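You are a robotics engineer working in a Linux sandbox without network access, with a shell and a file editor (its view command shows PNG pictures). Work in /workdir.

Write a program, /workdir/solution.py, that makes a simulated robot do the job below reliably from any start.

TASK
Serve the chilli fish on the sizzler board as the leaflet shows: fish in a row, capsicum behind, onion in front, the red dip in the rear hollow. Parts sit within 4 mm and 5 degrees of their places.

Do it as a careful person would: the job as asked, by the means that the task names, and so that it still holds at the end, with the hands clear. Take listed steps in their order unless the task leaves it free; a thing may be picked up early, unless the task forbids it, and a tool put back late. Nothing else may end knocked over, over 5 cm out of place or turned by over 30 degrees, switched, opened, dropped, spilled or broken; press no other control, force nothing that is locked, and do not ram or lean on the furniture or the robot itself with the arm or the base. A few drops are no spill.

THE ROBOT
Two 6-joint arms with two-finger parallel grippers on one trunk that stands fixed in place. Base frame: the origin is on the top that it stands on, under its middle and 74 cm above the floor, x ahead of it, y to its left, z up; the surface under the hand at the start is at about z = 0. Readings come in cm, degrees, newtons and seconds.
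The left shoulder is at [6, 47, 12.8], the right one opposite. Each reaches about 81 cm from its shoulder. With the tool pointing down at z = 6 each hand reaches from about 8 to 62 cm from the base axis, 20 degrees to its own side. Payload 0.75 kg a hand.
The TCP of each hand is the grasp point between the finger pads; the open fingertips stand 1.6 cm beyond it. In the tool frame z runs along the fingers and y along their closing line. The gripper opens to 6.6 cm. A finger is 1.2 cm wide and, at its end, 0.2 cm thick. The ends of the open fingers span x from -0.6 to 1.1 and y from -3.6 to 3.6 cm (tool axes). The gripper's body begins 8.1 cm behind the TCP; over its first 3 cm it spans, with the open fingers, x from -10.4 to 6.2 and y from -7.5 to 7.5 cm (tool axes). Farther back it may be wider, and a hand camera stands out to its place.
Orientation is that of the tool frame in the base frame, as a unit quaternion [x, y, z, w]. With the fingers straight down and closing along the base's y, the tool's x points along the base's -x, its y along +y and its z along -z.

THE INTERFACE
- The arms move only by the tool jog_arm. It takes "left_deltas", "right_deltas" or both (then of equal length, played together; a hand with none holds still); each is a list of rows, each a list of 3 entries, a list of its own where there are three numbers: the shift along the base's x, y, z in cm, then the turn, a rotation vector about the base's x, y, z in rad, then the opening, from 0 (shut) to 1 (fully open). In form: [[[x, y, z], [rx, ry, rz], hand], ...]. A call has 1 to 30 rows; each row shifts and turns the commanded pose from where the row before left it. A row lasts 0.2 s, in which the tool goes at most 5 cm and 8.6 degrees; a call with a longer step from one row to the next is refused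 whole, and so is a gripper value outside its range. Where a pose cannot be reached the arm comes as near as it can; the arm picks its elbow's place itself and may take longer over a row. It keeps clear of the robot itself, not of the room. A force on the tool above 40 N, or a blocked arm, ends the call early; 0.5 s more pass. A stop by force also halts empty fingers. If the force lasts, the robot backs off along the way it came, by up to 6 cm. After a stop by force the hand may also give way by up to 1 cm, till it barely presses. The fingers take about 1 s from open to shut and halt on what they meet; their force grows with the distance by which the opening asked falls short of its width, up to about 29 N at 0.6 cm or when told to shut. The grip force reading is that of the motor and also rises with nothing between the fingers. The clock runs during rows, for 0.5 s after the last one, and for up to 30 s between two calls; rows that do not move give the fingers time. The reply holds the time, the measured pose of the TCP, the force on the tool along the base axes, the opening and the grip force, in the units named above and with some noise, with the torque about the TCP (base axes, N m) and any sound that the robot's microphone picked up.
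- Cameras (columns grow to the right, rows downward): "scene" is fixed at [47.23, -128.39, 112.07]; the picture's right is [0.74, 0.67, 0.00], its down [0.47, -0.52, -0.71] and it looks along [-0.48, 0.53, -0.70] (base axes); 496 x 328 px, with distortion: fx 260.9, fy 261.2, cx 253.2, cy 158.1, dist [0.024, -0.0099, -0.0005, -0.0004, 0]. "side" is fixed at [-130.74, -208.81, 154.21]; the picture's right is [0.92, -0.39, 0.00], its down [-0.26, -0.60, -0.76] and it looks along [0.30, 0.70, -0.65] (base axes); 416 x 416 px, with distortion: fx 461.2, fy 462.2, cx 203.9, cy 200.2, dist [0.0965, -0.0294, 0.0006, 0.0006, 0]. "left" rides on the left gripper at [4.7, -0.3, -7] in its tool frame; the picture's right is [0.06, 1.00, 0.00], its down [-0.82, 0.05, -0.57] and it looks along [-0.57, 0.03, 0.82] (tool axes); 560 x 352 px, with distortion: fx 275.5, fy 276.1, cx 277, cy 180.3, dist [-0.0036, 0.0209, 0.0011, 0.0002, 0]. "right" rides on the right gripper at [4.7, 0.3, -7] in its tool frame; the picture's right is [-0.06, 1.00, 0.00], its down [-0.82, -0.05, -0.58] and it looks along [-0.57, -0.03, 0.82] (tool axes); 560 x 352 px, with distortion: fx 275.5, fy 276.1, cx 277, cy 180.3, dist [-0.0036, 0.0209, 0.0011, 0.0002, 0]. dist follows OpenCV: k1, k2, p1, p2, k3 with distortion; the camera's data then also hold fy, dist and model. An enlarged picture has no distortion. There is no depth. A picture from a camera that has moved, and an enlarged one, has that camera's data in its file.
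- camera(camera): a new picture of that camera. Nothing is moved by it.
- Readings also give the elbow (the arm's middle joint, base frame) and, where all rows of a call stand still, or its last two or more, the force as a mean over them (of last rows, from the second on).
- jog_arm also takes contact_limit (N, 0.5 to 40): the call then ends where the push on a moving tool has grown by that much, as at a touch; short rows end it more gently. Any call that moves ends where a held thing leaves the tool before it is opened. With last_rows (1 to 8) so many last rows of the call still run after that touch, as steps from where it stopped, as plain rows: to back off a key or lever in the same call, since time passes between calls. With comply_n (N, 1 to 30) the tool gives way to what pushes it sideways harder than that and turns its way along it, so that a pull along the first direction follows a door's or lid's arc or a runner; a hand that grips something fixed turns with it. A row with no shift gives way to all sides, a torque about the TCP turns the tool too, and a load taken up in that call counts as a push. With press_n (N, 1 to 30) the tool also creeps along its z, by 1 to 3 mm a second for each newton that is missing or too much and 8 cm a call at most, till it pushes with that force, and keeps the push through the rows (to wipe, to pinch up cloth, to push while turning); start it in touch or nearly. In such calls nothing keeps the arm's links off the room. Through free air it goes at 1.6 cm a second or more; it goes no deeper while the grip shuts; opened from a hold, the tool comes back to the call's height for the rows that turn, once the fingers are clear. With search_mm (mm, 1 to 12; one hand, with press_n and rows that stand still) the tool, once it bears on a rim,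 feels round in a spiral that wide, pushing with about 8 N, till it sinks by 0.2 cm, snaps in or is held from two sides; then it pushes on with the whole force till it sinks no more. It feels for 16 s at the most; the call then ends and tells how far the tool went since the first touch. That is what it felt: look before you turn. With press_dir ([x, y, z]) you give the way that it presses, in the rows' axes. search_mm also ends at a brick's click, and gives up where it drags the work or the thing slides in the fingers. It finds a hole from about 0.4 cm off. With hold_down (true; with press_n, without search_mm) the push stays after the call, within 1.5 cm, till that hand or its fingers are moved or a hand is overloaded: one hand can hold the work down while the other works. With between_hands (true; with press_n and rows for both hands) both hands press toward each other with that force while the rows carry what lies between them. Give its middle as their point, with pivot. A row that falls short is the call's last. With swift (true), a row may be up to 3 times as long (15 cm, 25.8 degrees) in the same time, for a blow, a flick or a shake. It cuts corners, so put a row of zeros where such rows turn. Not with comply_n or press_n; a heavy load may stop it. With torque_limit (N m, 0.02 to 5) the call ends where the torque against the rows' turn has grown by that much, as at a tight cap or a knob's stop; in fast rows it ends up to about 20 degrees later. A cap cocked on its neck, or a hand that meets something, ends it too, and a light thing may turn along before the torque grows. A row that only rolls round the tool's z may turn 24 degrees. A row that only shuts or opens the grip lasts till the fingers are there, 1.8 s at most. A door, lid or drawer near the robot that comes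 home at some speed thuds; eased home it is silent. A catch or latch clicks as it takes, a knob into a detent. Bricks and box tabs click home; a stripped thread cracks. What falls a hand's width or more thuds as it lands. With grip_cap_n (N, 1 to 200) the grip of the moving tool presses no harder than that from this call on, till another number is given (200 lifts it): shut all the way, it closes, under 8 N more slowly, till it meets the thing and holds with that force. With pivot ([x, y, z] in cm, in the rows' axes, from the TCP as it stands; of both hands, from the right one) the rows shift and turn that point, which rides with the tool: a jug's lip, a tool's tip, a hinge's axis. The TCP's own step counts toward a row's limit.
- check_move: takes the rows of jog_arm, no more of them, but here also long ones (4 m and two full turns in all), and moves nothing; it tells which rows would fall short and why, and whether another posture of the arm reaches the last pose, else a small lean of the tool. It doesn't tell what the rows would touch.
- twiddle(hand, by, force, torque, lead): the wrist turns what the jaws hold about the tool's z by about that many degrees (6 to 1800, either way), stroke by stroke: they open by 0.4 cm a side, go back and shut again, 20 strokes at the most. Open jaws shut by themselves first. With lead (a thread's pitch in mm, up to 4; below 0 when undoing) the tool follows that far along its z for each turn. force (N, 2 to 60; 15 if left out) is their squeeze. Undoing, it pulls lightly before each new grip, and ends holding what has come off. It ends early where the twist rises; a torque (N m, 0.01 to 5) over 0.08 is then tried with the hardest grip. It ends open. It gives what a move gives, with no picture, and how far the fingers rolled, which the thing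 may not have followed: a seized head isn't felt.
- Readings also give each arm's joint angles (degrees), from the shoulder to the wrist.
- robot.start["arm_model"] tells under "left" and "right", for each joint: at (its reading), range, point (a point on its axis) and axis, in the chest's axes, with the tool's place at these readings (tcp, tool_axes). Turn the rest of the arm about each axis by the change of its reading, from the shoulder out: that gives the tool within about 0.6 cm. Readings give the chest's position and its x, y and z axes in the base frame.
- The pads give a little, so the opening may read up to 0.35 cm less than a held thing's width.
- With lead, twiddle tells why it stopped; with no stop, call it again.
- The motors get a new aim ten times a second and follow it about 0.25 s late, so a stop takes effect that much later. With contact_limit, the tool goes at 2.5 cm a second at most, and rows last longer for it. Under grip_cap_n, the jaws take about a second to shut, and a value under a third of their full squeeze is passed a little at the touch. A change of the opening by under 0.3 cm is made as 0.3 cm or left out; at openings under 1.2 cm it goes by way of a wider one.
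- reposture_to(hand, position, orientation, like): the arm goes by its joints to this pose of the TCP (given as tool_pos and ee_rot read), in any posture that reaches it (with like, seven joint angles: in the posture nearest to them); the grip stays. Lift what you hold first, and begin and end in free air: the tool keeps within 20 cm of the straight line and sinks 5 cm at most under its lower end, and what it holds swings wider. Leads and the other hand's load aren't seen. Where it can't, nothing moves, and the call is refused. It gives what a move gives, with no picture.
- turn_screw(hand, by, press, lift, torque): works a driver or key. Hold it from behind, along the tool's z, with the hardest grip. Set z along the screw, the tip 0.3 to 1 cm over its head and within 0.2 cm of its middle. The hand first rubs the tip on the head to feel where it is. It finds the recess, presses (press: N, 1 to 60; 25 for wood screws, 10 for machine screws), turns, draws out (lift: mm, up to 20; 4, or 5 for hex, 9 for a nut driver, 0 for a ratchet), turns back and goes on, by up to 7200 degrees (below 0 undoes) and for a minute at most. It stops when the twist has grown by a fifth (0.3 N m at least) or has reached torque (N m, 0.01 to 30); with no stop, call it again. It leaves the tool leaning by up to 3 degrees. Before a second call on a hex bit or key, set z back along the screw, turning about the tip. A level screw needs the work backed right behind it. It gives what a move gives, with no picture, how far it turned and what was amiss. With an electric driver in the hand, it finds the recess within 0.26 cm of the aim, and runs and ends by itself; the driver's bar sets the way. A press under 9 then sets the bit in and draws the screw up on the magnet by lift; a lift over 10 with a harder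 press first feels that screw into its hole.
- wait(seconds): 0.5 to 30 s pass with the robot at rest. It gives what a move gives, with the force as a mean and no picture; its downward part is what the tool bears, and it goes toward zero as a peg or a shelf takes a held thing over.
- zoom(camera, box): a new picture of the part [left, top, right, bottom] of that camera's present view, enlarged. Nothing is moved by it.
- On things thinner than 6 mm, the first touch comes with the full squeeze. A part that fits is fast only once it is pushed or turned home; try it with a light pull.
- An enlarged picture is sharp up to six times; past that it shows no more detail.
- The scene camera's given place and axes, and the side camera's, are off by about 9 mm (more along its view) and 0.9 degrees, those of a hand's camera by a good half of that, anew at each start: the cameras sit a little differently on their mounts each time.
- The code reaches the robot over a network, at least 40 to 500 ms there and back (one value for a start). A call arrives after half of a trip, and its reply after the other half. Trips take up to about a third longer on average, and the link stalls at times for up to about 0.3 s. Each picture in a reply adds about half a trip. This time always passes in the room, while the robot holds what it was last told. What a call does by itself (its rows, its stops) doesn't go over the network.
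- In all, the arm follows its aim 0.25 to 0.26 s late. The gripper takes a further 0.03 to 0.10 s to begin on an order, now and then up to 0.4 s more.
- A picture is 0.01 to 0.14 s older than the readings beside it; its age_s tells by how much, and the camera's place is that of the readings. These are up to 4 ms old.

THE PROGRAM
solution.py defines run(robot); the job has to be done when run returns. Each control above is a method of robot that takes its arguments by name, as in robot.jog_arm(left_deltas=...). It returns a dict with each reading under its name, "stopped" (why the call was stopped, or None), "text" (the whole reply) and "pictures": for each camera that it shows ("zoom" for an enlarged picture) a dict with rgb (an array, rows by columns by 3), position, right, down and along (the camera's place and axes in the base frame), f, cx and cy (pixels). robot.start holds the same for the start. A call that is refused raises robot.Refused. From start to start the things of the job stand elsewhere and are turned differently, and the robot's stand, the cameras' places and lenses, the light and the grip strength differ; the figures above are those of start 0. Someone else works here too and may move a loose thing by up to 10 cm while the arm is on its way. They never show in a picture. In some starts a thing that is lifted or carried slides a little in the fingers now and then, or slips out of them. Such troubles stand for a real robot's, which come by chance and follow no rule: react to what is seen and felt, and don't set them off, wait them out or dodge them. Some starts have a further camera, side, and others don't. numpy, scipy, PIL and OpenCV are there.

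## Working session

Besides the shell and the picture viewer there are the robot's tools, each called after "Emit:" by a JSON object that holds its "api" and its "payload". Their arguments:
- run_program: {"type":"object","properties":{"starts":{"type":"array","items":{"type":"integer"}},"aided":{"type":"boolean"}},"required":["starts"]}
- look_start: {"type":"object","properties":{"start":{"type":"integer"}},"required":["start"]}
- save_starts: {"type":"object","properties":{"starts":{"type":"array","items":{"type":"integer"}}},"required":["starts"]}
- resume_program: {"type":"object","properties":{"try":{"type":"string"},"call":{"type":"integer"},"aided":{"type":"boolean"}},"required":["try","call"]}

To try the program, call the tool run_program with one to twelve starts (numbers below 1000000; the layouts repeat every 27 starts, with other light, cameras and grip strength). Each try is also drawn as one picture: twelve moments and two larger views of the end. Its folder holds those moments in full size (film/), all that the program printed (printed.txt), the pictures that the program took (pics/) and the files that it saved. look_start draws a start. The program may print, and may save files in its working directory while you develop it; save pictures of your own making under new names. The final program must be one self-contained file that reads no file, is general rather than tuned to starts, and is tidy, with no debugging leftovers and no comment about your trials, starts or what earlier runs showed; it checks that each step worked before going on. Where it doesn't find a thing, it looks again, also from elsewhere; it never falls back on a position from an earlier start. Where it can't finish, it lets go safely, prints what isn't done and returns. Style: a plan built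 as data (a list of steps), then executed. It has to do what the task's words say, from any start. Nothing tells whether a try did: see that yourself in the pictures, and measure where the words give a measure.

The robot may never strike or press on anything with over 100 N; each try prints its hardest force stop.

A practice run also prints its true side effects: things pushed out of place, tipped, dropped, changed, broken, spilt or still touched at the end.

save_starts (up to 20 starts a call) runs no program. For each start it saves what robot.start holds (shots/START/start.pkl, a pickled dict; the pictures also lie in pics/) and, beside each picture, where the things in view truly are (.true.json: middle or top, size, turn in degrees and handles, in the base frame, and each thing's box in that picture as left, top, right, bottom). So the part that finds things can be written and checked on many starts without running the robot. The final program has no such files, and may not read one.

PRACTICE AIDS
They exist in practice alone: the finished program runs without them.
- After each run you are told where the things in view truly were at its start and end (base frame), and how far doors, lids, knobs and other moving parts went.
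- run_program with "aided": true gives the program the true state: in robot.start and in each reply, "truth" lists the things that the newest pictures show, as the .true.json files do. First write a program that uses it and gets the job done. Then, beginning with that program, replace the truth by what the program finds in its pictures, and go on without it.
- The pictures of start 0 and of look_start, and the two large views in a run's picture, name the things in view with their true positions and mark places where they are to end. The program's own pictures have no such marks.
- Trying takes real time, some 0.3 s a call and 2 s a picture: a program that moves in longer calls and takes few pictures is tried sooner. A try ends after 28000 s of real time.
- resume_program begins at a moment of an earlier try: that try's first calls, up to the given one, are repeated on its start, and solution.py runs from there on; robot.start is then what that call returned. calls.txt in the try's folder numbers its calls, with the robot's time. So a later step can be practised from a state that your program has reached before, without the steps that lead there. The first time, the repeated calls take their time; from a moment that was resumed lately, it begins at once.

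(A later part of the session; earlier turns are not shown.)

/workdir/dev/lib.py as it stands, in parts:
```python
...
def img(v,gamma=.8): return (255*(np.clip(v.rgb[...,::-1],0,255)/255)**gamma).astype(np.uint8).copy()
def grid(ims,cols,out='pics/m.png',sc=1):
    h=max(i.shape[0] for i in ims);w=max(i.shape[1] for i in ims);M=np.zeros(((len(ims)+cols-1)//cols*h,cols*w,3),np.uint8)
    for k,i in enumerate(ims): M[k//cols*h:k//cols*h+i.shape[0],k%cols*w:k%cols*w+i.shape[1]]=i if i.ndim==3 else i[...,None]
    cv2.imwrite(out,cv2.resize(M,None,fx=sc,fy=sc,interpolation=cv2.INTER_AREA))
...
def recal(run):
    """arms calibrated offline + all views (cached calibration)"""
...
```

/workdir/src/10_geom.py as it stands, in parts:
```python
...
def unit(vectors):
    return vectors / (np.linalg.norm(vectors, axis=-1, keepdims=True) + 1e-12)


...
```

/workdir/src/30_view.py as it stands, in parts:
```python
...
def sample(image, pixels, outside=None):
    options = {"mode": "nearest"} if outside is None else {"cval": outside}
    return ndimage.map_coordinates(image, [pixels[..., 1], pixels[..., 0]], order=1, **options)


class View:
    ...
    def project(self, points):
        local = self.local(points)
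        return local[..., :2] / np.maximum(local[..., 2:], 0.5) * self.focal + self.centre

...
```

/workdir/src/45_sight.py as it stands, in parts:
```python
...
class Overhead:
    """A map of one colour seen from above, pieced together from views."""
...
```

```bash
cd /workdir; cat src/30_view.py src/40_shapes.py
```

```text
# ------------------------------------------------------------------ pictures

# One shut finger in the tool frame: up its outer edge, the tip's corners, up its inner edge.
FINGER = np.array([[1.595, 1.715, -2.027], [0.916, 0.1, 1.473], [0.916, 0, 1.473],
                   [-0.073, 0, 1.473], [-2.318, 0.626, -4.527]])
KNUCKLE = np.array([[2.3, 0.15, -3.85], [2.3, 9.0, -3.85], [0.5, 9.0, -5.5], [0.5, 0.15, -5.5]])
TIP = np.array([0.42, 0.0, 1.55])


def finger_points(points, gap, side):
    return (points + [0, gap / 2, 0]) * [1, side, 1]


def ramp(values, low, high):
    return np.clip((values - low) / (high - low), 0, 1)


def sample(image, pixels, outside=None):
    options = {"mode": "nearest"} if outside is None else {"cval": outside}
    return ndimage.map_coordinates(image, [pixels[..., 1], pixels[..., 0]], order=1, **options)


class View:
    """A hand camera's picture without distortion, with the camera's place and colour maps."""

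    def __init__(self, picture, arm):
        self.arm, self.gap = arm, arm.gap
        self.focal, self.centre = picture["f"], np.array([picture["cx"], picture["cy"]])
        lens = np.array([[self.focal, 0, self.centre[0]], [0, picture.get("fy", self.focal), self.centre[1]], [0, 0, 1]])
        ideal = lens.copy()
        ideal[1, 1] = self.focal
        self.size = picture["rgb"].shape[1::-1]
        maps = cv2.initUndistortRectifyMap(lens, np.array(picture.get("dist", [0] * 5), float), None, ideal,
                                           self.size, cv2.CV_32FC1)
        rgb = cv2.remap(np.ascontiguousarray(picture["rgb"]), *maps, cv2.INTER_LINEAR, borderMode=cv2.BORDER_REPLICATE)
        self.rgb = cv2.GaussianBlur(rgb.astype(np.float32), (0, 0), 0.8)
        red, green, blue = np.log(self.rgb + 8).transpose(2, 0, 1)
        self.warm = red - blue                                  # follows the colour of the light
        self.pink = red - green + 0.6 * (blue - green)          # hardly depends on it
        self.yellow = green - blue
        self.light = green
        self.reading = arm.solve(camera_pose(picture) @ inverse(arm.given_mount), arm.reading)[0]
        self.maps = {}
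        self.update()

    def update(self):
        """Takes up the arm's present calibration."""
        self.tool = self.arm.forward(self.reading + self.arm.bias)[0]
        self.frame = self.tool @ self.arm.mount
        mask = np.zeros(self.size[::-1], np.uint8)
        for side in (1, -1):
            edge = self.project(place(self.tool, finger_points(FINGER, self.gap, side)))
            outline = [edge[1] + 9 * (edge[0] - edge[1]), *edge[1:4], edge[3] + 9 * (edge[4] - edge[3])]
            cv2.fillPoly(mask, [np.int32(outline)], 1)
            cv2.fillPoly(mask, [np.int32(self.project(place(self.tool, finger_points(KNUCKLE, self.gap, side))))], 1)
        self.hidden = cv2.dilate(mask, np.ones((7, 7), np.uint8)).astype(np.float32)

    @property
    def eye(self):
        return self.frame[:3, 3]

    def local(self, points):
        return (points - self.eye) @ self.frame[:3, :3]

    def project(self, points):
        local = self.local(points)
        return local[..., :2] / np.maximum(local[..., 2:], 0.5) * self.focal + self.centre

    def ground(self, pixels, z):
        """Where the rays through pixels meet the level z."""
        flat_rays = (np.asarray(pixels, float) - self.centre) / self.focal
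        rays = flat_rays @ self.frame[:3, :2].T + self.frame[:3, 2]
        return self.eye + rays * ((z - self.eye[2]) / np.minimum(rays[..., 2:], -0.02))

    def sees(self, points):
        return sample(self.hidden, self.project(points), 1) < 0.5

    def slope(self, points, normals):
        """How fast the pixels of points move along their normals as the points move."""
        local = self.local(points)
        depth = np.maximum(local[:, 2:], 0.5)
        rates = np.c_[normals, -(normals * local[:, :2]).sum(1, keepdims=True) / depth] * self.focal / depth
        return rates @ self.frame[:3, :3].T

    def normals(self, points, tangents):
        """Unit vectors in the picture across an edge: outward, for an outline that runs anticlockwise."""
        along = unit(self.project(points + 0.01 * tangents) - self.project(points))
        return np.c_[-along[:, 1], along[:, 0]]

    def colour(self, name):
        if name not in self.maps:
            self.maps[name] = COLOURS[name](self).astype(np.float32)
        return self.maps[name]


def wood_map(view):
    """Warmer than the table top, which is what the palest part of a picture shows."""
    lit = (view.hidden < 0.5) & (view.light > np.log(50)) & (view.light < np.log(245)) & (np.abs(view.pink) < 0.2)
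    pale = np.clip(np.percentile(view.warm[lit], 12), 0.1, 0.5) if lit.sum() > 500 else 0.3
    return ramp(view.warm, pale, pale + 0.45) * ramp(view.pink, -0.3, -0.15)


def closed(field, size=9):
    """Fills the streaks that highlights cut into a colour."""
    kernel = cv2.getStructuringElement(cv2.MORPH_ELLIPSE, (size, size))
    return cv2.morphologyEx(field, cv2.MORPH_CLOSE, kernel)


def deep_map(view):
    """Much darker than what lies round it."""
    return ramp(closed(view.light, 61) - view.light, 0.4, 0.8)


def band(values, low, high, soft=0.05):
    return ramp(values, low - soft, low + soft) * ramp(-values, -high - soft, -high + soft)


COLOURS = {
    # Maps that fall off sharply at a thing's edge.
    "wood": wood_map,
    "pale": lambda view: ramp(-cv2.GaussianBlur(view.warm, (0, 0), 1), -0.65, 0) * 5,
    "dark": lambda view: ramp(-view.rgb.max(2), -140, 0) * 1.5,
    "red": lambda view: closed(ramp(view.pink, 0.1, 0.42)),
    "purple": lambda view: closed(ramp(view.pink, 0.25, 0.7)),
    "green": lambda view: closed(ramp(-view.pink, 0.55, 1.15)),
    "bright red": lambda view: ramp(view.pink, 0.5, 0.95),
    "lime": lambda view: ramp(-view.pink, 0.0, 0.3),
    "leaf": lambda view: ramp(view.rgb[..., 1], 0, 200) * 1.5 * ramp(-view.pink, -0.15, 0.0),
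    # Maps that tell the kinds of things apart.
    "is tray": lambda view: 0.5 + 3 * (0.3 - np.clip(view.warm, 0, 0.5)) * (np.abs(view.pink) < 0.15),
    "is leaf": lambda view: band(view.pink, -0.7, -0.08, 0.03),
    "is fish": lambda view: closed(ramp(view.pink, 0.25, 0.35) * ramp(view.yellow, 0.0, 0.1), 5),
    "is capsicum": lambda view: closed(ramp(-view.pink, 0.7, 0.9), 5),
    "is onion": lambda view: closed(ramp(view.pink, 0.35, 0.5) * ramp(-view.yellow, -0.05, 0.05), 5),
    "is chilli": lambda view: ramp(view.pink, 0.7, 0.85) * ramp(view.yellow, 0.0, 0.1),
    "is soy": lambda view: deep_map(view) * band(view.pink, 0.1, 0.45),
    "is lime": lambda view: closed(band(view.pink, -1.0, -0.12, 0.03), 5),
    "is handle": lambda view: deep_map(view) * band(view.pink, -0.15, 0.15),
    "is cloth": lambda view: ramp(view.yellow, 0.6, 0.8) * band(view.pink, -0.7, 0.2),
}


def find_edges(view, field, points, normals, reach, blocked=None):
    """Seeks where a map falls off along the normals. Gives which points are in view, which were found, and where."""
    pixels = view.project(points)
    steps = np.arange(-reach - 1, reach + 1.01, 0.5)
    lines = pixels[:, None] + steps[:, None] * normals[:, None]
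    covered = sample(view.hidden if blocked is None else blocked, lines, 1) > 0.05
    fall = -np.gradient(sample(field, lines), axis=1) * 2
    fall[ndimage.maximum_filter1d(covered, 3, axis=1)] = 0
    best = (fall * (1 - 0.5 * np.abs(steps) / (reach + 1))).argmax(1)
    rows = np.arange(len(best))
    peak = fall[rows, best]
    weights = np.clip(fall - 0.5 * peak[:, None], 0, None) * (np.abs(steps - steps[best, None]) < 3)
    shift = (weights * steps).sum(1) / (weights.sum(1) + 1e-9)
    near_cover = ndimage.maximum_filter1d(covered, 7, axis=1)
    visible = ~near_cover[:, len(steps) // 2]
    found = (peak > 0.06) & ~near_cover[rows, best] & (best > 0) & (best < len(steps) - 1)
    return visible, found, pixels + shift[:, None] * normals


def robust_step(jacobian, errors, scale, prior_errors, prior_sigma):
    """One Gauss-Newton step that discounts pixel errors beyond scale and keeps near a prior."""
    weights = 1 / (1 + (errors / scale) ** 2) / max(scale, 1.5) ** 2
    stiffness = 1 / np.asarray(prior_sigma, float) ** 2
    normal = jacobian.T @ (jacobian * weights[:, None]) + np.diag(stiffness)
    return -np.linalg.solve(normal, jacobian.T @ (weights * errors) + stiffness * prior_errors)


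# ------------------------------------------------------------------ shapes
# Each shape's origin lies under its middle. outline() tells what a view should show of its edge:
# points of the shape, and their outward normals in the picture.

def table(text, columns):
    return np.array(text.split(), float).reshape(-1, columns) / 100


def circle(radius, count=48):
    angles = np.linspace(0, 2 * np.pi, count + 1)
    return radius * np.c_[np.cos(angles), np.sin(angles)]


def resample(polygon, spacing):
    """Evenly spaced points round a polygon, and their tangents."""
    closed = np.vstack([polygon, polygon[:1]])
    way = np.r_[0, np.cumsum(np.linalg.norm(np.diff(closed, axis=0), axis=1))]
    marks = np.arange(spacing / 2, way[-1], spacing)
    before, points, after = (np.transpose([np.interp((marks + shift) % way[-1], way, axis) for axis in closed.T])
                             for shift in (-0.1, 0, 0.1))
    return points, unit(after - before)


def rounded_box(length, width, radius):
    arcs = [circle(radius, 32)[8 * k:8 * k + 9] + [x * (length / 2 - radius), y * (width / 2 - radius)]
            for k, (x, y) in enumerate(((1, 1), (-1, 1), (-1, -1), (1, -1)))]
    return np.vstack(arcs)


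def prism(polygon, low, high):
    return np.vstack([at_height(polygon, low), at_height(polygon, high)])


def block(x, y, z):
    return np.stack(np.meshgrid(x, y, z), -1).reshape(-1, 3).astype(float)


def walls(length, width, thickness, height):
    x, y = length / 2, width / 2
    return [block(xs, ys, (0, height)) for side in (1, -1)
            for xs, ys in (((-x, x), (side * y, side * (y - thickness))), ((side * x, side * (x - thickness)), (-y, y)))]


def toward_eye(points, eye, z):
    """Where the lines from points to the eye pass the level z."""
    return points + (eye - points) * ((z - points[:, 2:]) / (eye[2] - points[:, 2:]))


class Patch:
    """A level patch of one colour."""

    def __init__(self, polygon, z, colour, spacing=0.5):
        points, tangents = resample(polygon, spacing)
        self.points, self.tangents, self.colour = at_height(points, z), at_height(tangents, 0), colour

    def shown(self, eye):
        return self.points, self.tangents

    def outline(self, view, frame):
        points, tangents = self.shown(place(inverse(frame), view.eye))
        return points, view.normals(place(frame, points), tangents @ frame[:3, :3].T)


class Slab(Patch):
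    """An upright slab: of a side that faces the camera, the lower edge bounds it."""

    def shown(self, eye):
        facing = ((eye - self.points) * np.cross(self.tangents, UP)).sum(1) > 0
        return self.points * np.where(facing[:, None], [1, 1, 0], 1), self.tangents


class Leaf(Patch):
    """The cabbage leaf, as far as the dish's wall lets it show."""

    def shown(self, eye):
        clear = (np.abs(toward_eye(self.points, eye, 2.0)[:, :2]) < [11.0, 6.6]).all(1)
        return self.points[clear], self.tangents[clear]


class Dip(Patch):
    """The surface of a dip, as far as it shows through the mouth of its glass."""
    radius, level, top = 2.43, 2.5, 3.4

    def __init__(self, mouth, colour):
        super().__init__(circle(self.radius), self.level, colour, 0.3)
        self.mouth, self.rim = mouth, Patch(circle(mouth), self.top, colour, 0.3)

    def shown(self, eye):
        far = np.hypot(*toward_eye(self.points, eye, self.top)[:, :2].T) < self.mouth
        near = np.hypot(*toward_eye(self.rim.points, eye, self.level)[:, :2].T) < self.radius
        return np.r_[self.points[far], self.rim.points[near]], np.r_[self.tangents[far], self.rim.tangents[near]]


class Skin:
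    """A curved surface of one colour: a grid whose rows run anticlockwise and follow each other upward."""

    def __init__(self, grid, colour):
        self.points, self.colour = np.reshape(grid, (-1, 3)), colour
        index = np.arange(len(self.points)).reshape(np.shape(grid)[:2])
        self.faces = np.stack([index[:-1, :-1], index[:-1, 1:], index[1:, 1:], index[1:, :-1]], -1).reshape(-1, 4)

    def outline(self, view, frame):
        pixels, count = np.clip(view.project(place(frame, self.points)), -2000, 2000), len(self.points)
        first, second = (pixels[self.faces[:, k + 2]] - pixels[self.faces[:, k]] for k in (0, 1))
        faces = self.faces[first[:, 0] * second[:, 1] < first[:, 1] * second[:, 0]]
        mask = np.zeros(view.size[::-1], np.uint8)
        for corners in np.int32(np.round(pixels * 16))[faces]:
            cv2.fillConvexPoly(mask, corners, 1, shift=4)
        start, end = faces.ravel(), np.roll(faces, -1, 1).ravel()
        along = pixels[end] - pixels[start]
        normals = unit(along @ [[0, 1], [-1, 0]])
        keep = ~np.isin(start * count + end, end * count + start) & (np.linalg.norm(along, axis=1) > 0.5)
        keep &= sample(mask, (pixels[start] + pixels[end]) / 2 + 2 * normals, 0) == 0
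        return (self.points[start[keep]] + self.points[end[keep]]) / 2, normals[keep]


# A fish piece's radii as shares of an ellipsoid's: 40 round each of 8 latitudes.
FISH_RADII = table("""
    113 120 123 132 138 130 122 120 117 111 104 102 100 101 104 109 115 117 115 114
    111 115 118 114 117 120 121 116 106 109 115 113 114 120 134 132 120 114 110 106
     97 107 112 114 128 125 116 112 104  98  95  95  92  95  98 100 101 101 100 100
     97  97  97 100 104 105 106 104  98  95  98 100 104 117 125 120 113 105 100  96
     87  92  99 101 105 105 100  98  92  90  90  91  91  93  93  93  97  98  97  94
     89  88  88  90  94  99  98  99  91  88  90  93  97 120 123 106 103  99  93  90
     86  86  92  96  98  97  94  95  92  93  93  96  93  92  94  95  98 100  99 102
     96  90  91  89  98 106 104 103  96  90  92  93  95  99 104 101  95  93  91  87
     87  89  94 100 102 100 100 102 102 102  99  98  91  97 100 101 104 116 113 104
    102  94  94  93 100 114 118 114 108  96  98 100 104 106 103 102  98  95  92  87
     95 102 108 111 109 110 115 120 113 108 107 104  96 100 102 104 110 114 121 119
    103 100  99  99 101 107 110 110 110 104  99 102 109 113 111 105 102 100  98  96
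    111 113 115 120 122 126 125 121 115 108 102  99  97 101 105 108 113 118 123 121
    111 109 107 106 104 102 103 103 105 106 102  99 102 107 109 107 109 109 109 110
    105 106 107 108 109 110 110 109 107 104 102 100  98  99 101 103 105 107 110 109
    106 104 103 102 101 100 100 101 102 102 101 100 101 102 103 102 103 104 104 105
""", 40)

LEAF_EDGE = table("""
     927 -309   918 -192   940 -117   974   83   984  205   959  244   891  303   884  323   882  373   869  394
     847  407   737  427   716  447   690  490   646  510   465  507   315  534   160  544  -176  540  -292  525
    -431  494  -638  497  -667  487  -731  441  -860  427  -885  417  -899  398  -894  306  -942  243  -956  198
    -890 -172  -898 -209  -927 -272  -932 -307  -911 -341  -845 -383  -828 -447  -802 -470  -755 -478  -633 -471
    -595 -478  -518 -509  -463 -517  -152 -497   177 -504   406 -532   488 -533   545 -520   627 -486   731 -479
     776 -469   798 -448   804 -390   812 -376   900 -338
""", 2)


def fish_skin():
    latitudes = np.radians([-42, -28, -12, 4, 19, 33, 48, 66, 90])
    radii = np.pad(np.r_[FISH_RADII, np.full((1, 40), 0.95)], ((0, 0), (0, 1)), "wrap")
    sphere = np.array([at_height(circle(np.cos(angle), 40), np.sin(angle)) for angle in latitudes])
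    return Skin(sphere * radii[..., None] * [2.3, 1.55, 1.22] + [0.04, 0.08, 1.22], "red")


CHUNK_CORNERS = np.array([[-1.23, -0.93], [1.21, -1.23], [-1.905, 0.99], [1.905, 1.23]])


def chunk_skin(colour):
    """The skin of a vegetable chunk arches over its four corners."""
    narrow, wide = (np.linspace(*ends, 13) for ends in (CHUNK_CORNERS[:2], CHUNK_CORNERS[2:]))
    arch = 1.705 - 0.885 * np.linspace(-1, 1, 13) ** 2
    return Skin([at_height(row, arch) for row in np.linspace(narrow, wide, 8)], colour)


def lime_skin():
    profile = (1.32, 0), (1.72, 0.6), (1.92, 1.3), (2.03, 2.1), (0, 2.1)
    return Skin([at_height(circle(radius), z) for radius, z in profile], "lime")


def handle_skin():
    square = resample(np.array([[-20, -4], [20, -4], [20, 4], [-20, 4]]), 2)[0] / [20, 4]
    square = np.vstack([square, square[:1]])
    profile = (0.08, 0), (0, 0.2), (0, 1.22), (0.15, 1.42), (0.665, 1.42)
    return Skin([at_height(square * [4.335 - inset, 0.665 - inset] + [5.035, 0], z) for inset, z in profile], "dark")


BOARD_SHAPE = Slab(rounded_box(36.6, 22.0, 1.3), 2.0, "wood")
TRAY_SHAPE = Patch(rounded_box(24.0, 30.0, 1.6), 1.3, "pale")
BOWL_SHAPE = Patch(circle(1.0) * [2.7, 1.9] + [-6.7, 0], 1.0, "light")
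```

```bash
cd /workdir; cat src/45_sight.py src/50_calib.py; cat dev/mk.sh dev/log.py dev/exp.py dev/lib.py
```

```text
# ------------------------------------------------------------------ finding and measuring

Match = collections.namedtuple("Match", "points normals pixels expected")
Fit = collections.namedtuple("Fit", "frame share count")


def match_outline(shape, view, frame, reach, blocked=None):
    """Pairs the outline of a shape at a pose with the edges that a view shows near it."""
    points, normals = shape.outline(view, frame)
    visible, found, pixels = find_edges(view, view.colour(shape.colour), place(frame, points), normals, reach, blocked)
    return Match(points[found], normals[found], pixels[found], visible.sum())


def cover(view, clouds):
    """The pixels behind the fingers and behind other things, which are given as convex clouds of points."""
    mask = np.zeros(view.hidden.shape, np.uint8)
    for cloud in clouds:
        if view.local(cloud)[:, 2].min() > 1:
            cv2.fillConvexPoly(mask, cv2.convexHull(np.int32(np.clip(view.project(cloud), -2000, 2000))), 1)
    return np.maximum(view.hidden, cv2.dilate(mask, np.ones((5, 5), np.uint8)))


def fit(shape, views, guess, sigma, reach=0.5, others=()):
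    """The pose at which a shape's outline lies on the edges in some views, within reach cm of a guess.

    sigma tells how far the guess may be off: three shifts and three turns (rad). The result
    also tells what share of the outline in view fits, and how many points that is.
    """
    frame = guess
    scales = [view.focal / np.linalg.norm(view.eye - guess[:3, 3]) for view in views]
    covers = [cover(view, others) for view in views]
    for width in (reach, reach, reach / 2, min(reach / 3, 0.2), 0.12):
        reaches = [max(3, round(width * scale)) for scale in scales]
        matches = [match_outline(shape, view, frame, *rest) for view, *rest in zip(views, reaches, covers)]
        for _ in range(2):
            blocks, errors = [], []
            for view, match in zip(views, matches):
                points = place(frame, match.points)
                slope = view.slope(points, match.normals)
                blocks.append(np.c_[slope, np.cross(points - frame[:3, 3], slope)])
                errors.append(((view.project(points) - match.pixels) * match.normals).sum(1))
            errors = np.concatenate(errors)
            frame = shifted(frame, robust_step(np.vstack(blocks), errors, max(reaches) / 3, offset(guess, frame), sigma))
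    count = np.exp(-0.5 * (errors / max(1.3, 0.06 * max(scales))) ** 2).sum()
    return Fit(frame, count / max(sum(match.expected for match in matches), 20), count)


def edge_strength(shape, views, frame):
    """How clearly an outline shows as an edge, whether the inside is the darker or the lighter."""
    strengths = [0.0]
    for view in views:
        points, normals = shape.outline(view, frame)
        points = place(frame, points)
        steps = np.arange(-4, 4.1)[:, None] * view.focal / np.linalg.norm(view.eye - frame[:3, 3]) / 12
        lines = view.project(points)[:, None] + steps * normals[:, None]
        strengths += list(np.abs(np.diff(sample(view.light, lines))).max(1)[view.sees(points)])
    return np.percentile(strengths, 35)


class Overhead:
    """A map of one colour seen from above, pieced together from views."""
    cell = 0.4
    xs, ys = np.arange(8, 62, cell), np.arange(-72, 76, cell)

    def __init__(self, views, colour, z):
        self.grid = np.stack([*np.meshgrid(self.xs, self.ys), np.full((len(self.ys), len(self.xs)), z)], -1)
        total, self.seen = np.zeros(self.grid.shape[:2]), np.zeros(self.grid.shape[:2])
        for view in views:
            pixels = view.project(self.grid)
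            steep = np.clip(unit(view.eye - self.grid)[..., 2] - 0.45, 0, 1)
            weight = (sample(view.hidden, pixels, 1) < 0.5) * steep ** 4
            total += weight * sample(view.colour(colour), pixels)
            self.seen += weight
        self.value = total / (self.seen + 1e-12)

    def find(self, length, width, yaws=(0,), border=1.2, count=1):
        """The level poses at which the colour best fills a box and not its border, each with its score up to 1."""
        votes = ((2 * self.value - 1) * (self.seen > 1e-7)).astype(np.float32)
        half = int((np.hypot(length, width) / 2 + border) / self.cell) + 2
        grid = np.stack(np.meshgrid(*[np.arange(-half, half + 1) * self.cell] * 2), -1)
        radius, scores = min(length / 2, width / 2, 2.5), []
        for yaw in yaws:
            local = np.abs(grid @ flat(yaw=yaw)[:2, :2]) - [length / 2 - radius, width / 2 - radius]
            beyond = np.linalg.norm(np.maximum(local, 0), axis=-1) + np.minimum(local.max(-1), 0) - radius
            inside, outside = (beyond < 0) & (beyond > -3), (beyond > border / 3) & (beyond < border * 4 / 3)
            kernel = np.float32(inside / inside.sum() - outside / outside.sum()) / 2
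            scores.append(cv2.filter2D(votes, -1, kernel, borderType=cv2.BORDER_CONSTANT))
        best, turns, found = np.max(scores, 0), np.argmax(scores, 0), []
        for _ in range(count):
            spot = np.unravel_index(best.argmax(), best.shape)
            found.append((flat(*self.grid[spot][:2], 0, yaws[turns[spot]]), best[spot]))
            best[np.linalg.norm(self.grid - self.grid[spot], axis=-1) < max(2.6, length / 2)] = -1
        return found


# ------------------------------------------------------------------ calibration

def finger_edges(gap):
    points, tangents = [], []
    for side in (1, -1):
        corners = finger_points(FINGER, gap, side)
        for start, count, low, high in ((0, 20, 0, 0.96), (2, 6, 0.2, 0.8), (3, 24, 0.03, 1)):
            edge = corners[start + 1] - corners[start]
            points.append(corners[start] + np.linspace(low, high, count)[:, None] * edge)
            tangents.append(np.tile(edge * side, (count, 1)))
    return np.vstack(points), np.vstack(tangents)


def calibrate_mount(arm, views):
    """Finds how the camera sits on the hand from the fingers' edges. Tells what share of them fit."""
    points, tangents = finger_edges(views[0].gap)
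    dark = np.min([view.colour("dark") for view in views], axis=0)
    view, nothing = copy.copy(views[0]), np.zeros_like(dark)
    view.frame = arm.given_mount
    normals, soft = view.normals(points, tangents), cv2.GaussianBlur(dark, (0, 0), 2)
    grid = np.arange(-1.2, 1.21, 0.15)
    shifts = np.stack(np.meshgrid(grid, grid, 1.4 * grid), -1).reshape(-1, 3)
    pixels = view.project(points - shifts[:, None])
    contrast = (sample(soft, pixels - 4 * normals) - sample(soft, pixels + 4 * normals)).sum(1)
    view.frame = moved(view.frame, shifts[contrast.argmax()])
    for reach in (8, 5, 3, 3):
        normals = view.normals(points, tangents)
        visible, found, pixels = find_edges(view, dark, points, normals, reach, nothing)
        for _ in range(3):
            errors = ((view.project(points) - pixels) * normals).sum(1)[found]
            slope = view.slope(points, normals)[found]
            jacobian = -np.c_[slope, np.cross(points[found] - view.eye, slope)]
            step = robust_step(jacobian / 0.5, errors / 0.5, reach / 2, offset(arm.given_mount, view.frame),
                               [0.45] * 3 + [0.007] * 3)
            view.frame = shifted(view.frame, step)
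    arm.mount = view.frame
    return (np.abs(errors) < 1).sum() / max(visible.sum(), 1)


def calibrate_joints(views, board):
    """Fits the arms' joint biases and the board's pose to the board's outline in all views."""
    arms = list({view.arm.side: view.arm for view in views}.values())
    sigma = np.r_[np.tile(np.radians([1.2, 0.7, 0.7, 3, 2, 4]), len(arms)), 5, 5, 0.3]
    for reach in (24, 24, 16, 10, 6, 4, 3):
        matches = [match_outline(BOARD_SHAPE, view, board, reach) for view in views]
        for _ in range(3):
            blocks, errors = [], []
            for view, match in zip(views, matches):
                points = place(board, match.points)
                slope = view.slope(points, match.normals)
                _, joints, axes = view.arm.forward(view.reading + view.arm.bias)
                block = np.zeros((len(points), len(sigma)))
                column = 6 * arms.index(view.arm)
                block[:, column:column + 6] = -(np.cross(axes, points[:, None] - joints) * slope[:, None]).sum(2)
                block[:, -3:] = np.c_[slope[:, :2], np.cross(points - board[:3, 3], slope)[:, 2]]
                blocks.append(block)
                errors.append(((view.project(points) - match.pixels) * match.normals).sum(1))
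            prior = np.r_[np.concatenate([arm.bias for arm in arms]), 0, 0, 0]
            step = robust_step(np.vstack(blocks), np.concatenate(errors), max(reach / 4, 1.0), prior, sigma)
            for arm, change in zip(arms, step[:-3].reshape(-1, 6)):
                arm.bias = arm.bias + change
            board = shifted(board, np.r_[step[-3:-1], 0, 0, 0, step[-1]])
            for view in views:
                view.update()
    shares = [(np.abs(error) < 2).sum() / max(match.expected, 1) for error, match in zip(errors, matches)]
    return board, shares


#!/bin/bash
cd /workdir; cat src/[1-8]*.py dev/log.py dev/exp.py - > solution.py; python3 -m py_compile solution.py
import pickle, time
class Logged:
    def __init__(s,robot):
        s._r=robot;s.start=robot.start;s.Refused=robot.Refused;s.log=[];s.tag=None
        s._add('start',{},robot.start)
    def _add(s,n,kw,o):
        c={k:v for k,v in o.items() if k!='pictures'}
        c['pictures']={k:{a:b for a,b in p.items() if a!='rgb'} for k,p in o.get('pictures',{}).items()}
        s.log.append(dict(call=n,kw=kw,out=c,tag=s.tag))
    def __getattr__(s,n):
        f=getattr(s._r,n)
        def g(**kw):
            o=f(**kw);s._add(n,kw,o);return o
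        return g
    def dump(s):
        pickle.dump(s.log,open('log.pkl','wb'))
def note(*a):
    with open('notes.txt','a') as f: print(*a,file=f)
np.set_printoptions(precision=2,suppress=True,linewidth=170)
def truth(reply,name):
    return [t for t in reply['truth'] if name in t['name']]
def run(robot):
    robot=Logged(robot)
    try: main(robot)
    finally: robot.dump()
def park(a): a.go(tool_pose([26,a.sign*40,22],0))
def aimed(a,p,target):
    p=np.array(p,float)
    for k in range(12):
        d=target-p;yaw=np.degrees(np.arctan2(d[1],d[0]))
        lean=np.clip(np.degrees(np.arctan2(np.hypot(*d[:2])+4,-d[2]+7))-28,-12,15)
        g=tool_pose(p,yaw,lean)
        if a.reaches(g): return g
        p[:2]+=unit(a.shoulder[:2]-p[:2])*3
def setup(robot):
    L=Arm(robot,'left');R=Arm(robot,'right');V=[View(robot.start['pictures'][a.side],a) for a in(L,R)]
    robot.tag='survey'
    park(R)
    for a in(L,R):
        for x,y in((27,14),(39,16),(41,34),(27,32),(27,52),(41,52)):
            g=tool_pose([x,a.sign*y,23],0,-6);a.go(g);V.append(a.look())
        park(a)
        note(a.side,calibrate_mount(a,[v for v in V if v.arm is a]))
    for v in V: v.update()
    b,sc=Overhead(V,'wood',2).find(36.6,22,range(-120,-59,3))[0];note(b[:2,3],yaw_of(b),sc)
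    robot.tag='calib'
    for a in(L,R):
        for x,y,z in[(-4,36,14),(2,28,24),(10,24,16),(0,10,14),(-14,6,13),(-12,18,25),(-18,24,13)]:
            g=aimed(a,[b[0,3]+x,b[1,3]+a.sign*y,z],b[:3,3]+[0,a.sign*4,2])
            if g is not None: a.go(g);V.append(a.look())
        park(a)
    b,sh=calibrate_joints(V,b);note(b[:2,3],yaw_of(b),np.array(sh),np.degrees(L.bias),np.degrees(R.bias))
    return L,R,b,V
def eye_at(a,t,dist,yaw,lean,off=17):
    R=tool_pose(UP,yaw,lean)[:3,:3];d=R@a.mount[:3,:3]@turn([np.radians(off),0,0])[:,2]
    return pose(np.array(t)-d*dist-R@a.mount[:3,3],R)
def tip_pose(p,yaw,lean=0,roll=0):
    R=tool_pose(UP,yaw,lean)[:3,:3]@turn([np.radians(roll),0,0]);return pose(np.array(p,float)-R@[.3,0,1.6],R)
def show(robot,a,name,label,near=None):
    r=robot.camera(camera=a.side);T=truth(r,name)
    p=place(a.pose,[.3,0,1.6])
    T=sorted(T,key=lambda t:np.linalg.norm(np.array(t['centre'])-p))[:1]
    note(label,'tip',p,'gap',a.gap,'F',a.reply[a.side+'_finger_force'],a.force,a.reply[a.side+'_ft_torque'],[(t['centre'],t['yaw'],t['tilt'],t['foot_top_z'][0]) for t in T])
def test(robot,a,name,k,dyaw,gap,z,cap,dx=0,dy=0,to=None):
    robot.tag=name
    T=truth(robot.camera(camera='scene'),name)[k];note(T)
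    y=T['yaw']+dyaw;c=place(flat(*T['centre'][:2],T['foot_top_z'][0],T['yaw']),[dx,dy,z]);y=a.bearing(c)+wrap(y-a.bearing(c),180)
    a.set_gap(gap)
    a.go(tip_pose(c+UP*7,y));a.go(tip_pose(c+UP*3,y),1,.15);show(robot,a,name,'above')
    a.go(tip_pose(c,y),.7,.15,2);show(robot,a,name,'down')
    a.set_gap(0,grip_cap_n=cap);show(robot,a,name,'shut')
    a.go(tip_pose(c+UP*7,y),1);show(robot,a,name,'up')
    if to is not None: c,y=to
    else: a.go(tip_pose(c+UP*7+[0,5,0],y+40),3);show(robot,a,name,'carried')
    a.go(tip_pose(c+UP*6,y),3);a.go(tip_pose(c+UP*1,y),1,.15,2);show(robot,a,name,'back')
    a.go(tip_pose(c-UP*.1,y),.5);show(robot,a,name,'set')
    a.set_gap(min(a.gap+.8,6.6));show(robot,a,name,'open')
    a.go(tip_pose(c+UP*7,y),1);show(robot,a,name,'away')
import glob,pickle,json,sys,time
for f in sorted(glob.glob('/workdir/src/[1-8]*.py')): exec(compile(open(f).read(),f,'exec'))
np.set_printoptions(precision=2,suppress=True,linewidth=170)
from an import load
class Fake:
    def __init__(s,start): s.start=start
def rgb(p): return dict(p,rgb=cv2.imread(p['file'])[...,::-1].copy())
def mkview(e,arms,h=None):
    h=h or e['kw']['camera'];a=arms[h];a.read(e.get('state',e['out']));P=e['out']['pictures'];v=View(rgb(P.get('zoom') or P[h]),a);v.file=(P.get('zoom') or P[h])['file'];v.tag=e['tag'];return v
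def mkarms(log):
    r=Fake(log[0]['out']);return {h:Arm(r,h) for h in('left','right')}
def img(v,gamma=.8): return (255*(np.clip(v.rgb[...,::-1],0,255)/255)**gamma).astype(np.uint8).copy()
def grid(ims,cols,out='pics/m.png',sc=1):
    h=max(i.shape[0] for i in ims);w=max(i.shape[1] for i in ims);M=np.zeros(((len(ims)+cols-1)//cols*h,cols*w,3),np.uint8)
    for k,i in enumerate(ims): M[k//cols*h:k//cols*h+i.shape[0],k%cols*w:k%cols*w+i.shape[1]]=i if i.ndim==3 else i[...,None]
    cv2.imwrite(out,cv2.resize(M,None,fx=sc,fy=sc,interpolation=cv2.INTER_AREA))
def dots(im,uv,c=(0,255,0),k=1):
    for p in uv:
        if abs(p).max()<5000: cv2.circle(im,(int(round((p[0]+.5)*k-.5)),int(round((p[1]+.5)*k-.5))),1 if k>1 else 0,c,-1)
def recal(run):
    """arms calibrated offline + all views (cached calibration)"""
    import os
    log=load(run);arms=mkarms(log)
    E=[e for e in log[1:] if e['call'] in('camera','zoom') and e['kw']['camera'] in arms]
    V=[mkview(e,arms) for e in E]
    f=run+'/cal.pkl'
    if not os.path.exists(f):
        C=[v for v in V if v.tag in('survey','calib',None)]
        for a in arms.values(): calibrate_mount(a,[v for v in C if v.arm is a][:6])
        for v in C: v.update()
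        b,sc=Overhead(C,'wood',2).find(36.6,22,range(-120,-59,3))[0]
        b,sh=calibrate_joints(C,b)
        pickle.dump(({h:(a.mount,a.bias) for h,a in arms.items()},b),open(f,'wb'))
    c,b=pickle.load(open(f,'rb'))
    for h,a in arms.items(): a.mount,a.bias=c[h]
    for v,e in zip(V,E): v.update();v.e=e
    return log,arms,V,b
def topview(v,frame,hx,hy,z,s=30,gamma=.7):
    x,y=np.meshgrid(np.arange(-hx,hx,1/s),-np.arange(-hy,hy,1/s))
    P=place(frame,np.stack([x,y,0*x+z],-1));uv=v.project(P).astype(np.float32)
    return cv2.remap(img(v,gamma),uv[...,0],uv[...,1],cv2.INTER_CUBIC)
def tpose(t,foot=False): return flat(*t['centre'][:2],t['foot_top_z'][0] if foot else t['centre'][2],t['yaw'])
```

```bash
cd /workdir; cat dev/an.py dev/b2.py tab.py; tail -30 solution.py; ls runs/013_start7 runs/013_start7/pics | head -60; cat runs/013_start7/notes.txt
```

```text
import cv2,json,glob,pickle,numpy as np
from scipy.spatial.transform import Rotation as Rot
from scipy.ndimage import map_coordinates as mc, gaussian_filter as gf
from scipy.optimize import least_squares
np.set_printoptions(precision=3,suppress=True,linewidth=170)
def load(run):
    log=pickle.load(open(run+'/log.pkl','rb'))
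    fs=[f for f in sorted(glob.glob(run+'/pics/*.png'),key=lambda f:int(f.split('/')[-1].split('_')[0])) if not f.split('/')[-1].startswith('000')]
    k=0;last=log[0]['out']
    for e in log[1:]:
        if 'left_tool_pos' in e['out']: last=e['out']
        e['state']=last
        for c,p in e['out']['pictures'].items():
            assert c in fs[k],(c,fs[k]);p['file']=fs[k];k+=1
    for c,p in log[0]['out']['pictures'].items(): p['file']=run+f'/pics/000_{c}.png'
    return log
class Pic:
    def __init__(s,p):
        s.file=p['file'];im=cv2.imread(p['file'])[...,::-1].copy();s.f=p['f'];s.c=np.array([p['cx'],p['cy']])
        if 'dist' in p:
            K=np.array([[p['f'],0,p['cx']],[0,p['fy'],p['cy']],[0,0,1]]);K2=K.copy();K2[1,1]=p['f']
            m=cv2.initUndistortRectifyMap(K,np.array(p['dist'],float),None,K2,im.shape[1::-1],cv2.CV_32FC1)
            im=cv2.remap(im,*m,cv2.INTER_CUBIC,borderMode=cv2.BORDER_REPLICATE)
        s.rgb=im;s.R=Rot.from_matrix(np.array([p['right'],p['down'],p['along']]).T).as_matrix();s.p=np.array(p['position'],float)
        s.R0=s.R.copy();s.p0=s.p.copy()
    def proj(s,X,R=None,p=None):
        R=s.R if R is None else R;p=s.p if p is None else p
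        c=(X-p)@R;return c[...,:2]/c[...,2:]*s.f+s.c
    def back(s,uv,z):
        uv=np.asarray(uv,float);d=np.concatenate([(uv-s.c)/s.f,np.ones(uv.shape[:-1]+(1,))],-1)@s.R.T
        return s.p+d*((z-s.p[2])/d[...,2])[...,None]
def rrect(a,b,r,step=0.4,c=(0,0)):
    P=[];N=[]
    for k,(sx,sy) in enumerate([(1,1),(-1,1),(-1,-1),(1,-1)]):
        for t in np.linspace(0,np.pi/2,8)[1:-1]+k*np.pi/2:
            n=np.array([np.cos(t),np.sin(t)]);P.append(np.array([sx*(a-r),sy*(b-r)])+r*n);N.append(n)
        t=(k+1)*np.pi/2;n=np.round([np.cos(t),np.sin(t)]);s2=[(-1,1),(-1,-1),(1,-1),(1,1)][k]
        A=np.array([sx*(a-r),sy*(b-r)])+r*n;B=np.array([s2[0]*(a-r),s2[1]*(b-r)])+r*n
        m=int(np.linalg.norm(B-A)/step)
        if m:
            for u in np.linspace(0,1,m+1): P.append(A+(B-A)*u);N.append(n)
    return np.array(P)+c,np.array(N)
def rz(d): return Rot.from_euler('z',d,degrees=True).as_matrix()
def z3(P,z): return np.c_[P,np.zeros(len(P))+z]
def topview(pic,z,org,yaw,w,h,K=30):
    u,v=np.meshgrid((np.arange(int(w*K))+.5)/K-w/2,h/2-(np.arange(int(h*K))+.5)/K)
    X=np.stack([u,v,u*0+z],-1)@rz(yaw).T+[org[0],org[1],0]
    uv=pic.proj(X).astype(np.float32)
    return cv2.remap(pic.rgb,uv[...,0],uv[...,1],cv2.INTER_LINEAR),uv
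def edges(pic,F,X,Nn,rng,bad,thr):
    uv=pic.proj(X);T=np.cross([0,0,1.],Nn) if Nn.shape[1]==3 else None
    t=pic.proj(X+T*0.01)-uv;n=np.c_[t[:,1],-t[:,0]];n/=np.linalg.norm(n,axis=1)[:,None]
    n*=np.sign(((pic.proj(X+Nn*0.01)-uv)*n).sum(1))[:,None]
    s=np.arange(-rng,rng+.01,0.25);S=uv[:,None]+s[None,:,None]*n[:,None]
    v=mc(F,[S[...,1],S[...,0]],order=1,mode='nearest');g=-np.gradient(v,axis=1)*4
    bm=mc(bad.astype(float),[S[...,1],S[...,0]],order=0,cval=1)>0;g[bm]=0
    k=g.argmax(1);i=np.arange(len(k));ok=(g[i,k]>thr)&(k>0)&(k<len(s)-1)&~bm[i,np.clip(k-6,0,len(s)-1)]&~bm[i,np.clip(k+6,0,len(s)-1)]&(((X-pic.p)@pic.R)[:,2]>2)
    w=np.clip(g-0.6*g[i,k][:,None],0,None)*(np.abs(s[None]-s[k][:,None])<3);off=(w*s).sum(1)/(w.sum(1)+1e-9)
    return ok,uv+off[:,None]*n,n
def fitcam(pic,X,q,n,prior=0.02):
    R,p=pic.R,pic.p
    def res(x): return np.r_[((pic.proj(X,cv2.Rodrigues(x[:3]*.03)[0]@R,p+x[3:])-q)*n).sum(1),prior*x]
    r=least_squares(res,np.zeros(6),loss='cauchy',f_scale=max(.4,pic.fs))
    pic.R=cv2.Rodrigues(r.x[:3]*.03)[0]@R;pic.p=p+r.x[3:];return r.fun[:-6]
from lib import *
def things(n):
    s=pickle.load(open(f'shots/{n}/start.pkl','rb'));T=[]
    for f in glob.glob(f'shots/{n}/**/*.true.json',recursive=True):
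        X=json.load(open(f));X=X if isinstance(X,list) else X.get('things',X)
        for t in X:
            if not any(t['centre']==u['centre'] for u in T): T.append(t)
    return T
if __name__=='__main__':
  for n in range(27):
    T=things(n);tr=[t for t in T if 'white' in t['name']];P=[t for t in T if any(k in t['name'] for k in('fish','chunk','spoon'))]
    out=[]
    for t in P:
        f=tpose(t);cl=[]
        for ax in(0,1):
            w=t['size'][ax]/2
            pts=np.array([[s*a,b] for s in(1,-1) for a in np.linspace(w-.3,w+1.05,6) for b in(-.8,0,.8)]);pts=pts if ax==0 else pts[:,::-1]
            W=place(f,at_height(pts,0));d=9
            if tr:
                l=np.abs(place(inverse(tpose(tr[0])),W)[:,:2])-[12,15];e=l.max(1);d=np.maximum(e,-e-.6).min()
            d2=9
            for u in P:
                if u is not t:
                    l=np.abs(place(inverse(tpose(u)),W)[:,:2])-np.array(u['size'][:2])/2*([1,.5] if 'spoon' in u['name'] else 1);d2=min(d2,l.max(1).min())
            cl.append((round(d,1),round(d2,1)))
        sp='spoon' in t['name']
        if (not sp and min(cl[0])<.15) or t['tilt'] or t['foot_top_z'][0]!=.4: out.append(f"{t['name'].split()[-2][:4]} z{t['foot_top_z'][0]} t{t['tilt']} {cl if not sp else ''}")
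    d=[np.hypot(t['centre'][0]-6,t['centre'][1]+47) for t in P]
    print(n,len(P),'r %.0f-%.0f'%(min(d),max(d)),' | '.join(out).replace('np.float64',''))
import json,glob,pickle,sys
for s in range(27):
    th={}
    seen=[]
    for f in sorted(glob.glob(f'shots/{s}/pics/*.true.json')):
        for t in json.load(open(f))['things']:
            k=(t['name'],tuple(t['centre']))
            th[k]=t
    d=pickle.load(open(f'shots/{s}/start.pkl','rb'))
    print('START',s,list(d['pictures']),d['left_tool_pos'],d['right_tool_pos'],d['chest position'])
    print('   ',' | '.join(f"{k[0].split()[-1] if 'dip' not in k[0] else k[0].split()[-2]}:{t['centre'][0]},{t['centre'][1]},{t['centre'][2]} y{t['yaw']:.0f}" for k,t in th.items()))
    if s<0: 
        pass
    print('   ',{k[0]:tuple(t['size']) for k,t in th.items()} if s in(0,1,2) else '')
    note(label,'tip',p,'gap',a.gap,'F',a.reply[a.side+'_finger_force'],a.force,a.reply[a.side+'_ft_torque'],[(t['centre'],t['yaw'],t['tilt'],t['foot_top_z'][0]) for t in T])
def test(robot,a,name,k,dyaw,gap,z,cap,dx=0,dy=0,to=None):
    robot.tag=name
    T=truth(robot.camera(camera='scene'),name)[k];note(T)
    y=T['yaw']+dyaw;c=place(flat(*T['centre'][:2],T['foot_top_z'][0],T['yaw']),[dx,dy,z]);y=a.bearing(c)+wrap(y-a.bearing(c),180)
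    a.set_gap(gap)
    a.go(tip_pose(c+UP*7,y));a.go(tip_pose(c+UP*3,y),1,.15);show(robot,a,name,'above')
    a.go(tip_pose(c,y),.7,.15,2);show(robot,a,name,'down')
    a.set_gap(0,grip_cap_n=cap);show(robot,a,name,'shut')
    a.go(tip_pose(c+UP*7,y),1);show(robot,a,name,'up')
    if to is not None: c,y=to
    else: a.go(tip_pose(c+UP*7+[0,5,0],y+40),3);show(robot,a,name,'carried')
    a.go(tip_pose(c+UP*6,y),3);a.go(tip_pose(c+UP*1,y),1,.15,2);show(robot,a,name,'back')
    a.go(tip_pose(c-UP*.1,y),.5);show(robot,a,name,'set')
    a.set_gap(min(a.gap+.8,6.6));show(robot,a,name,'open')
    a.go(tip_pose(c+UP*7,y),1);show(robot,a,name,'away')
def main(robot):
    L,R,b,V=setup(robot)
    T=robot.camera(camera='scene')['truth']
    for a,names in((R,('fish','chunk','spoon')),(L,('glass','lime','dish'))):
        for t in T:
            if any(n in t['name'] for n in names):
                robot.tag='near:'+json.dumps(t);c=np.array(t['centre']);y=a.bearing(c)
                if 'spoon' in t['name']: c=place(flat(*c,t['yaw']),[1,0,0]);y=y+wrap(t['yaw']+90-y,180)
                h=18 if 'dish' in t['name'] else 10 if 'spoon' in t['name'] else 6
                for lean in(0,10,20):
                    g=eye_at(a,c,h+9,y,lean,12)
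                    if a.reaches(g) and a.path(g,3) is not None: a.go(g);a.look();break
        park(a)
import json
runs/013_start7:
calls.txt
film
film.png
log.pkl
notes.txt
pics
printed.txt
solution.py

runs/013_start7/pics:
000_left.json
000_left.png
000_right.json
000_right.png
000_scene.json
000_scene.png
000_side.json
000_side.png
003_left.json
003_left.png
006_left.json
006_left.png
008_left.json
008_left.png
011_left.json
011_left.png
013_left.json
013_left.png
016_left.json
016_left.png
020_right.json
020_right.png
022_right.json
022_right.png
025_right.json
025_right.png
027_right.json
027_right.png
030_right.json
030_right.png
032_right.json
032_right.png
036_left.json
036_left.png
039_left.json
039_left.png
041_left.json
041_left.png
044_left.json
044_left.png
047_left.json
047_left.png
049_left.json
049_left.png
052_left.json
052_left.png
056_right.json
056_right.png
058_right.json
left 1.0
right 0.9897959183673469
[36.8 -1.6] -93.0 0.5512848
[35.67 -1.49] -92.11380583792698 [1.   1.   0.99 1.   1.   1.   0.   0.   0.99 0.95 1.   1.01 0.94 0.83 0.99 0.97 0.8  0.99 0.98 1.   0.96 1.   1.   0.99 1.   0.99 1.01 1.01] [-0.47  0.09 -0.32  1.58  0.99 -2.48] [-0.54 -0.02 -0.11  2.03  0.68 -2.27]
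```

View /workdir/start0/pics/000_scene.png

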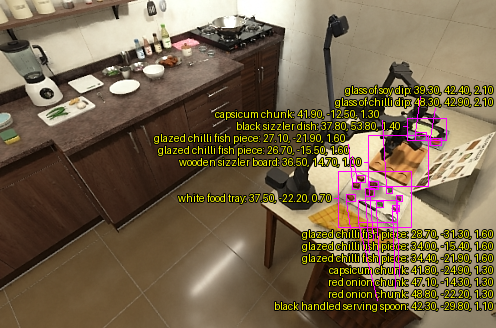

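```bash
cd /workdir; cat > dev/c1.py <<'E'
from lib import *
from b2 import things
ims=[]
for n in (7,8,16,18,21,24,26,9):
    log,arms,V,b=recal(f'runs/013_start{n}')
    S=[v for v in V if v.tag=='survey']
    O=Overhead(S,'wood',1)
    xs,ys=np.arange(8,62,.15),np.arange(-72,76,.15)
    G=np.stack([*np.meshgrid(xs,ys),np.full((len(ys),len(xs)),1.)],-1);tot=np.zeros(G.shape);W=np.zeros(G.shape[:2])
    for v in S:
        px=v.project(G);w=(sample(v.hidden,px,1)<.5)*np.clip(unit(v.eye-G)[...,2]-.45,0,1)**8
        tot+=w[...,None]*cv2.remap(img(v),px[...,0].astype('f4'),px[...,1].astype('f4'),1);W+=w
    im=(tot/(W[...,None]+1e-20)).astype('u1').transpose(1,0,2)[::-1,::-1]
    ims.append(np.ascontiguousarray(im))
grid(ims,2)
E
time python3 dev/c1.py
```

```text
real	0m24.242s
user	0m23.147s
sys	0m1.112s
```

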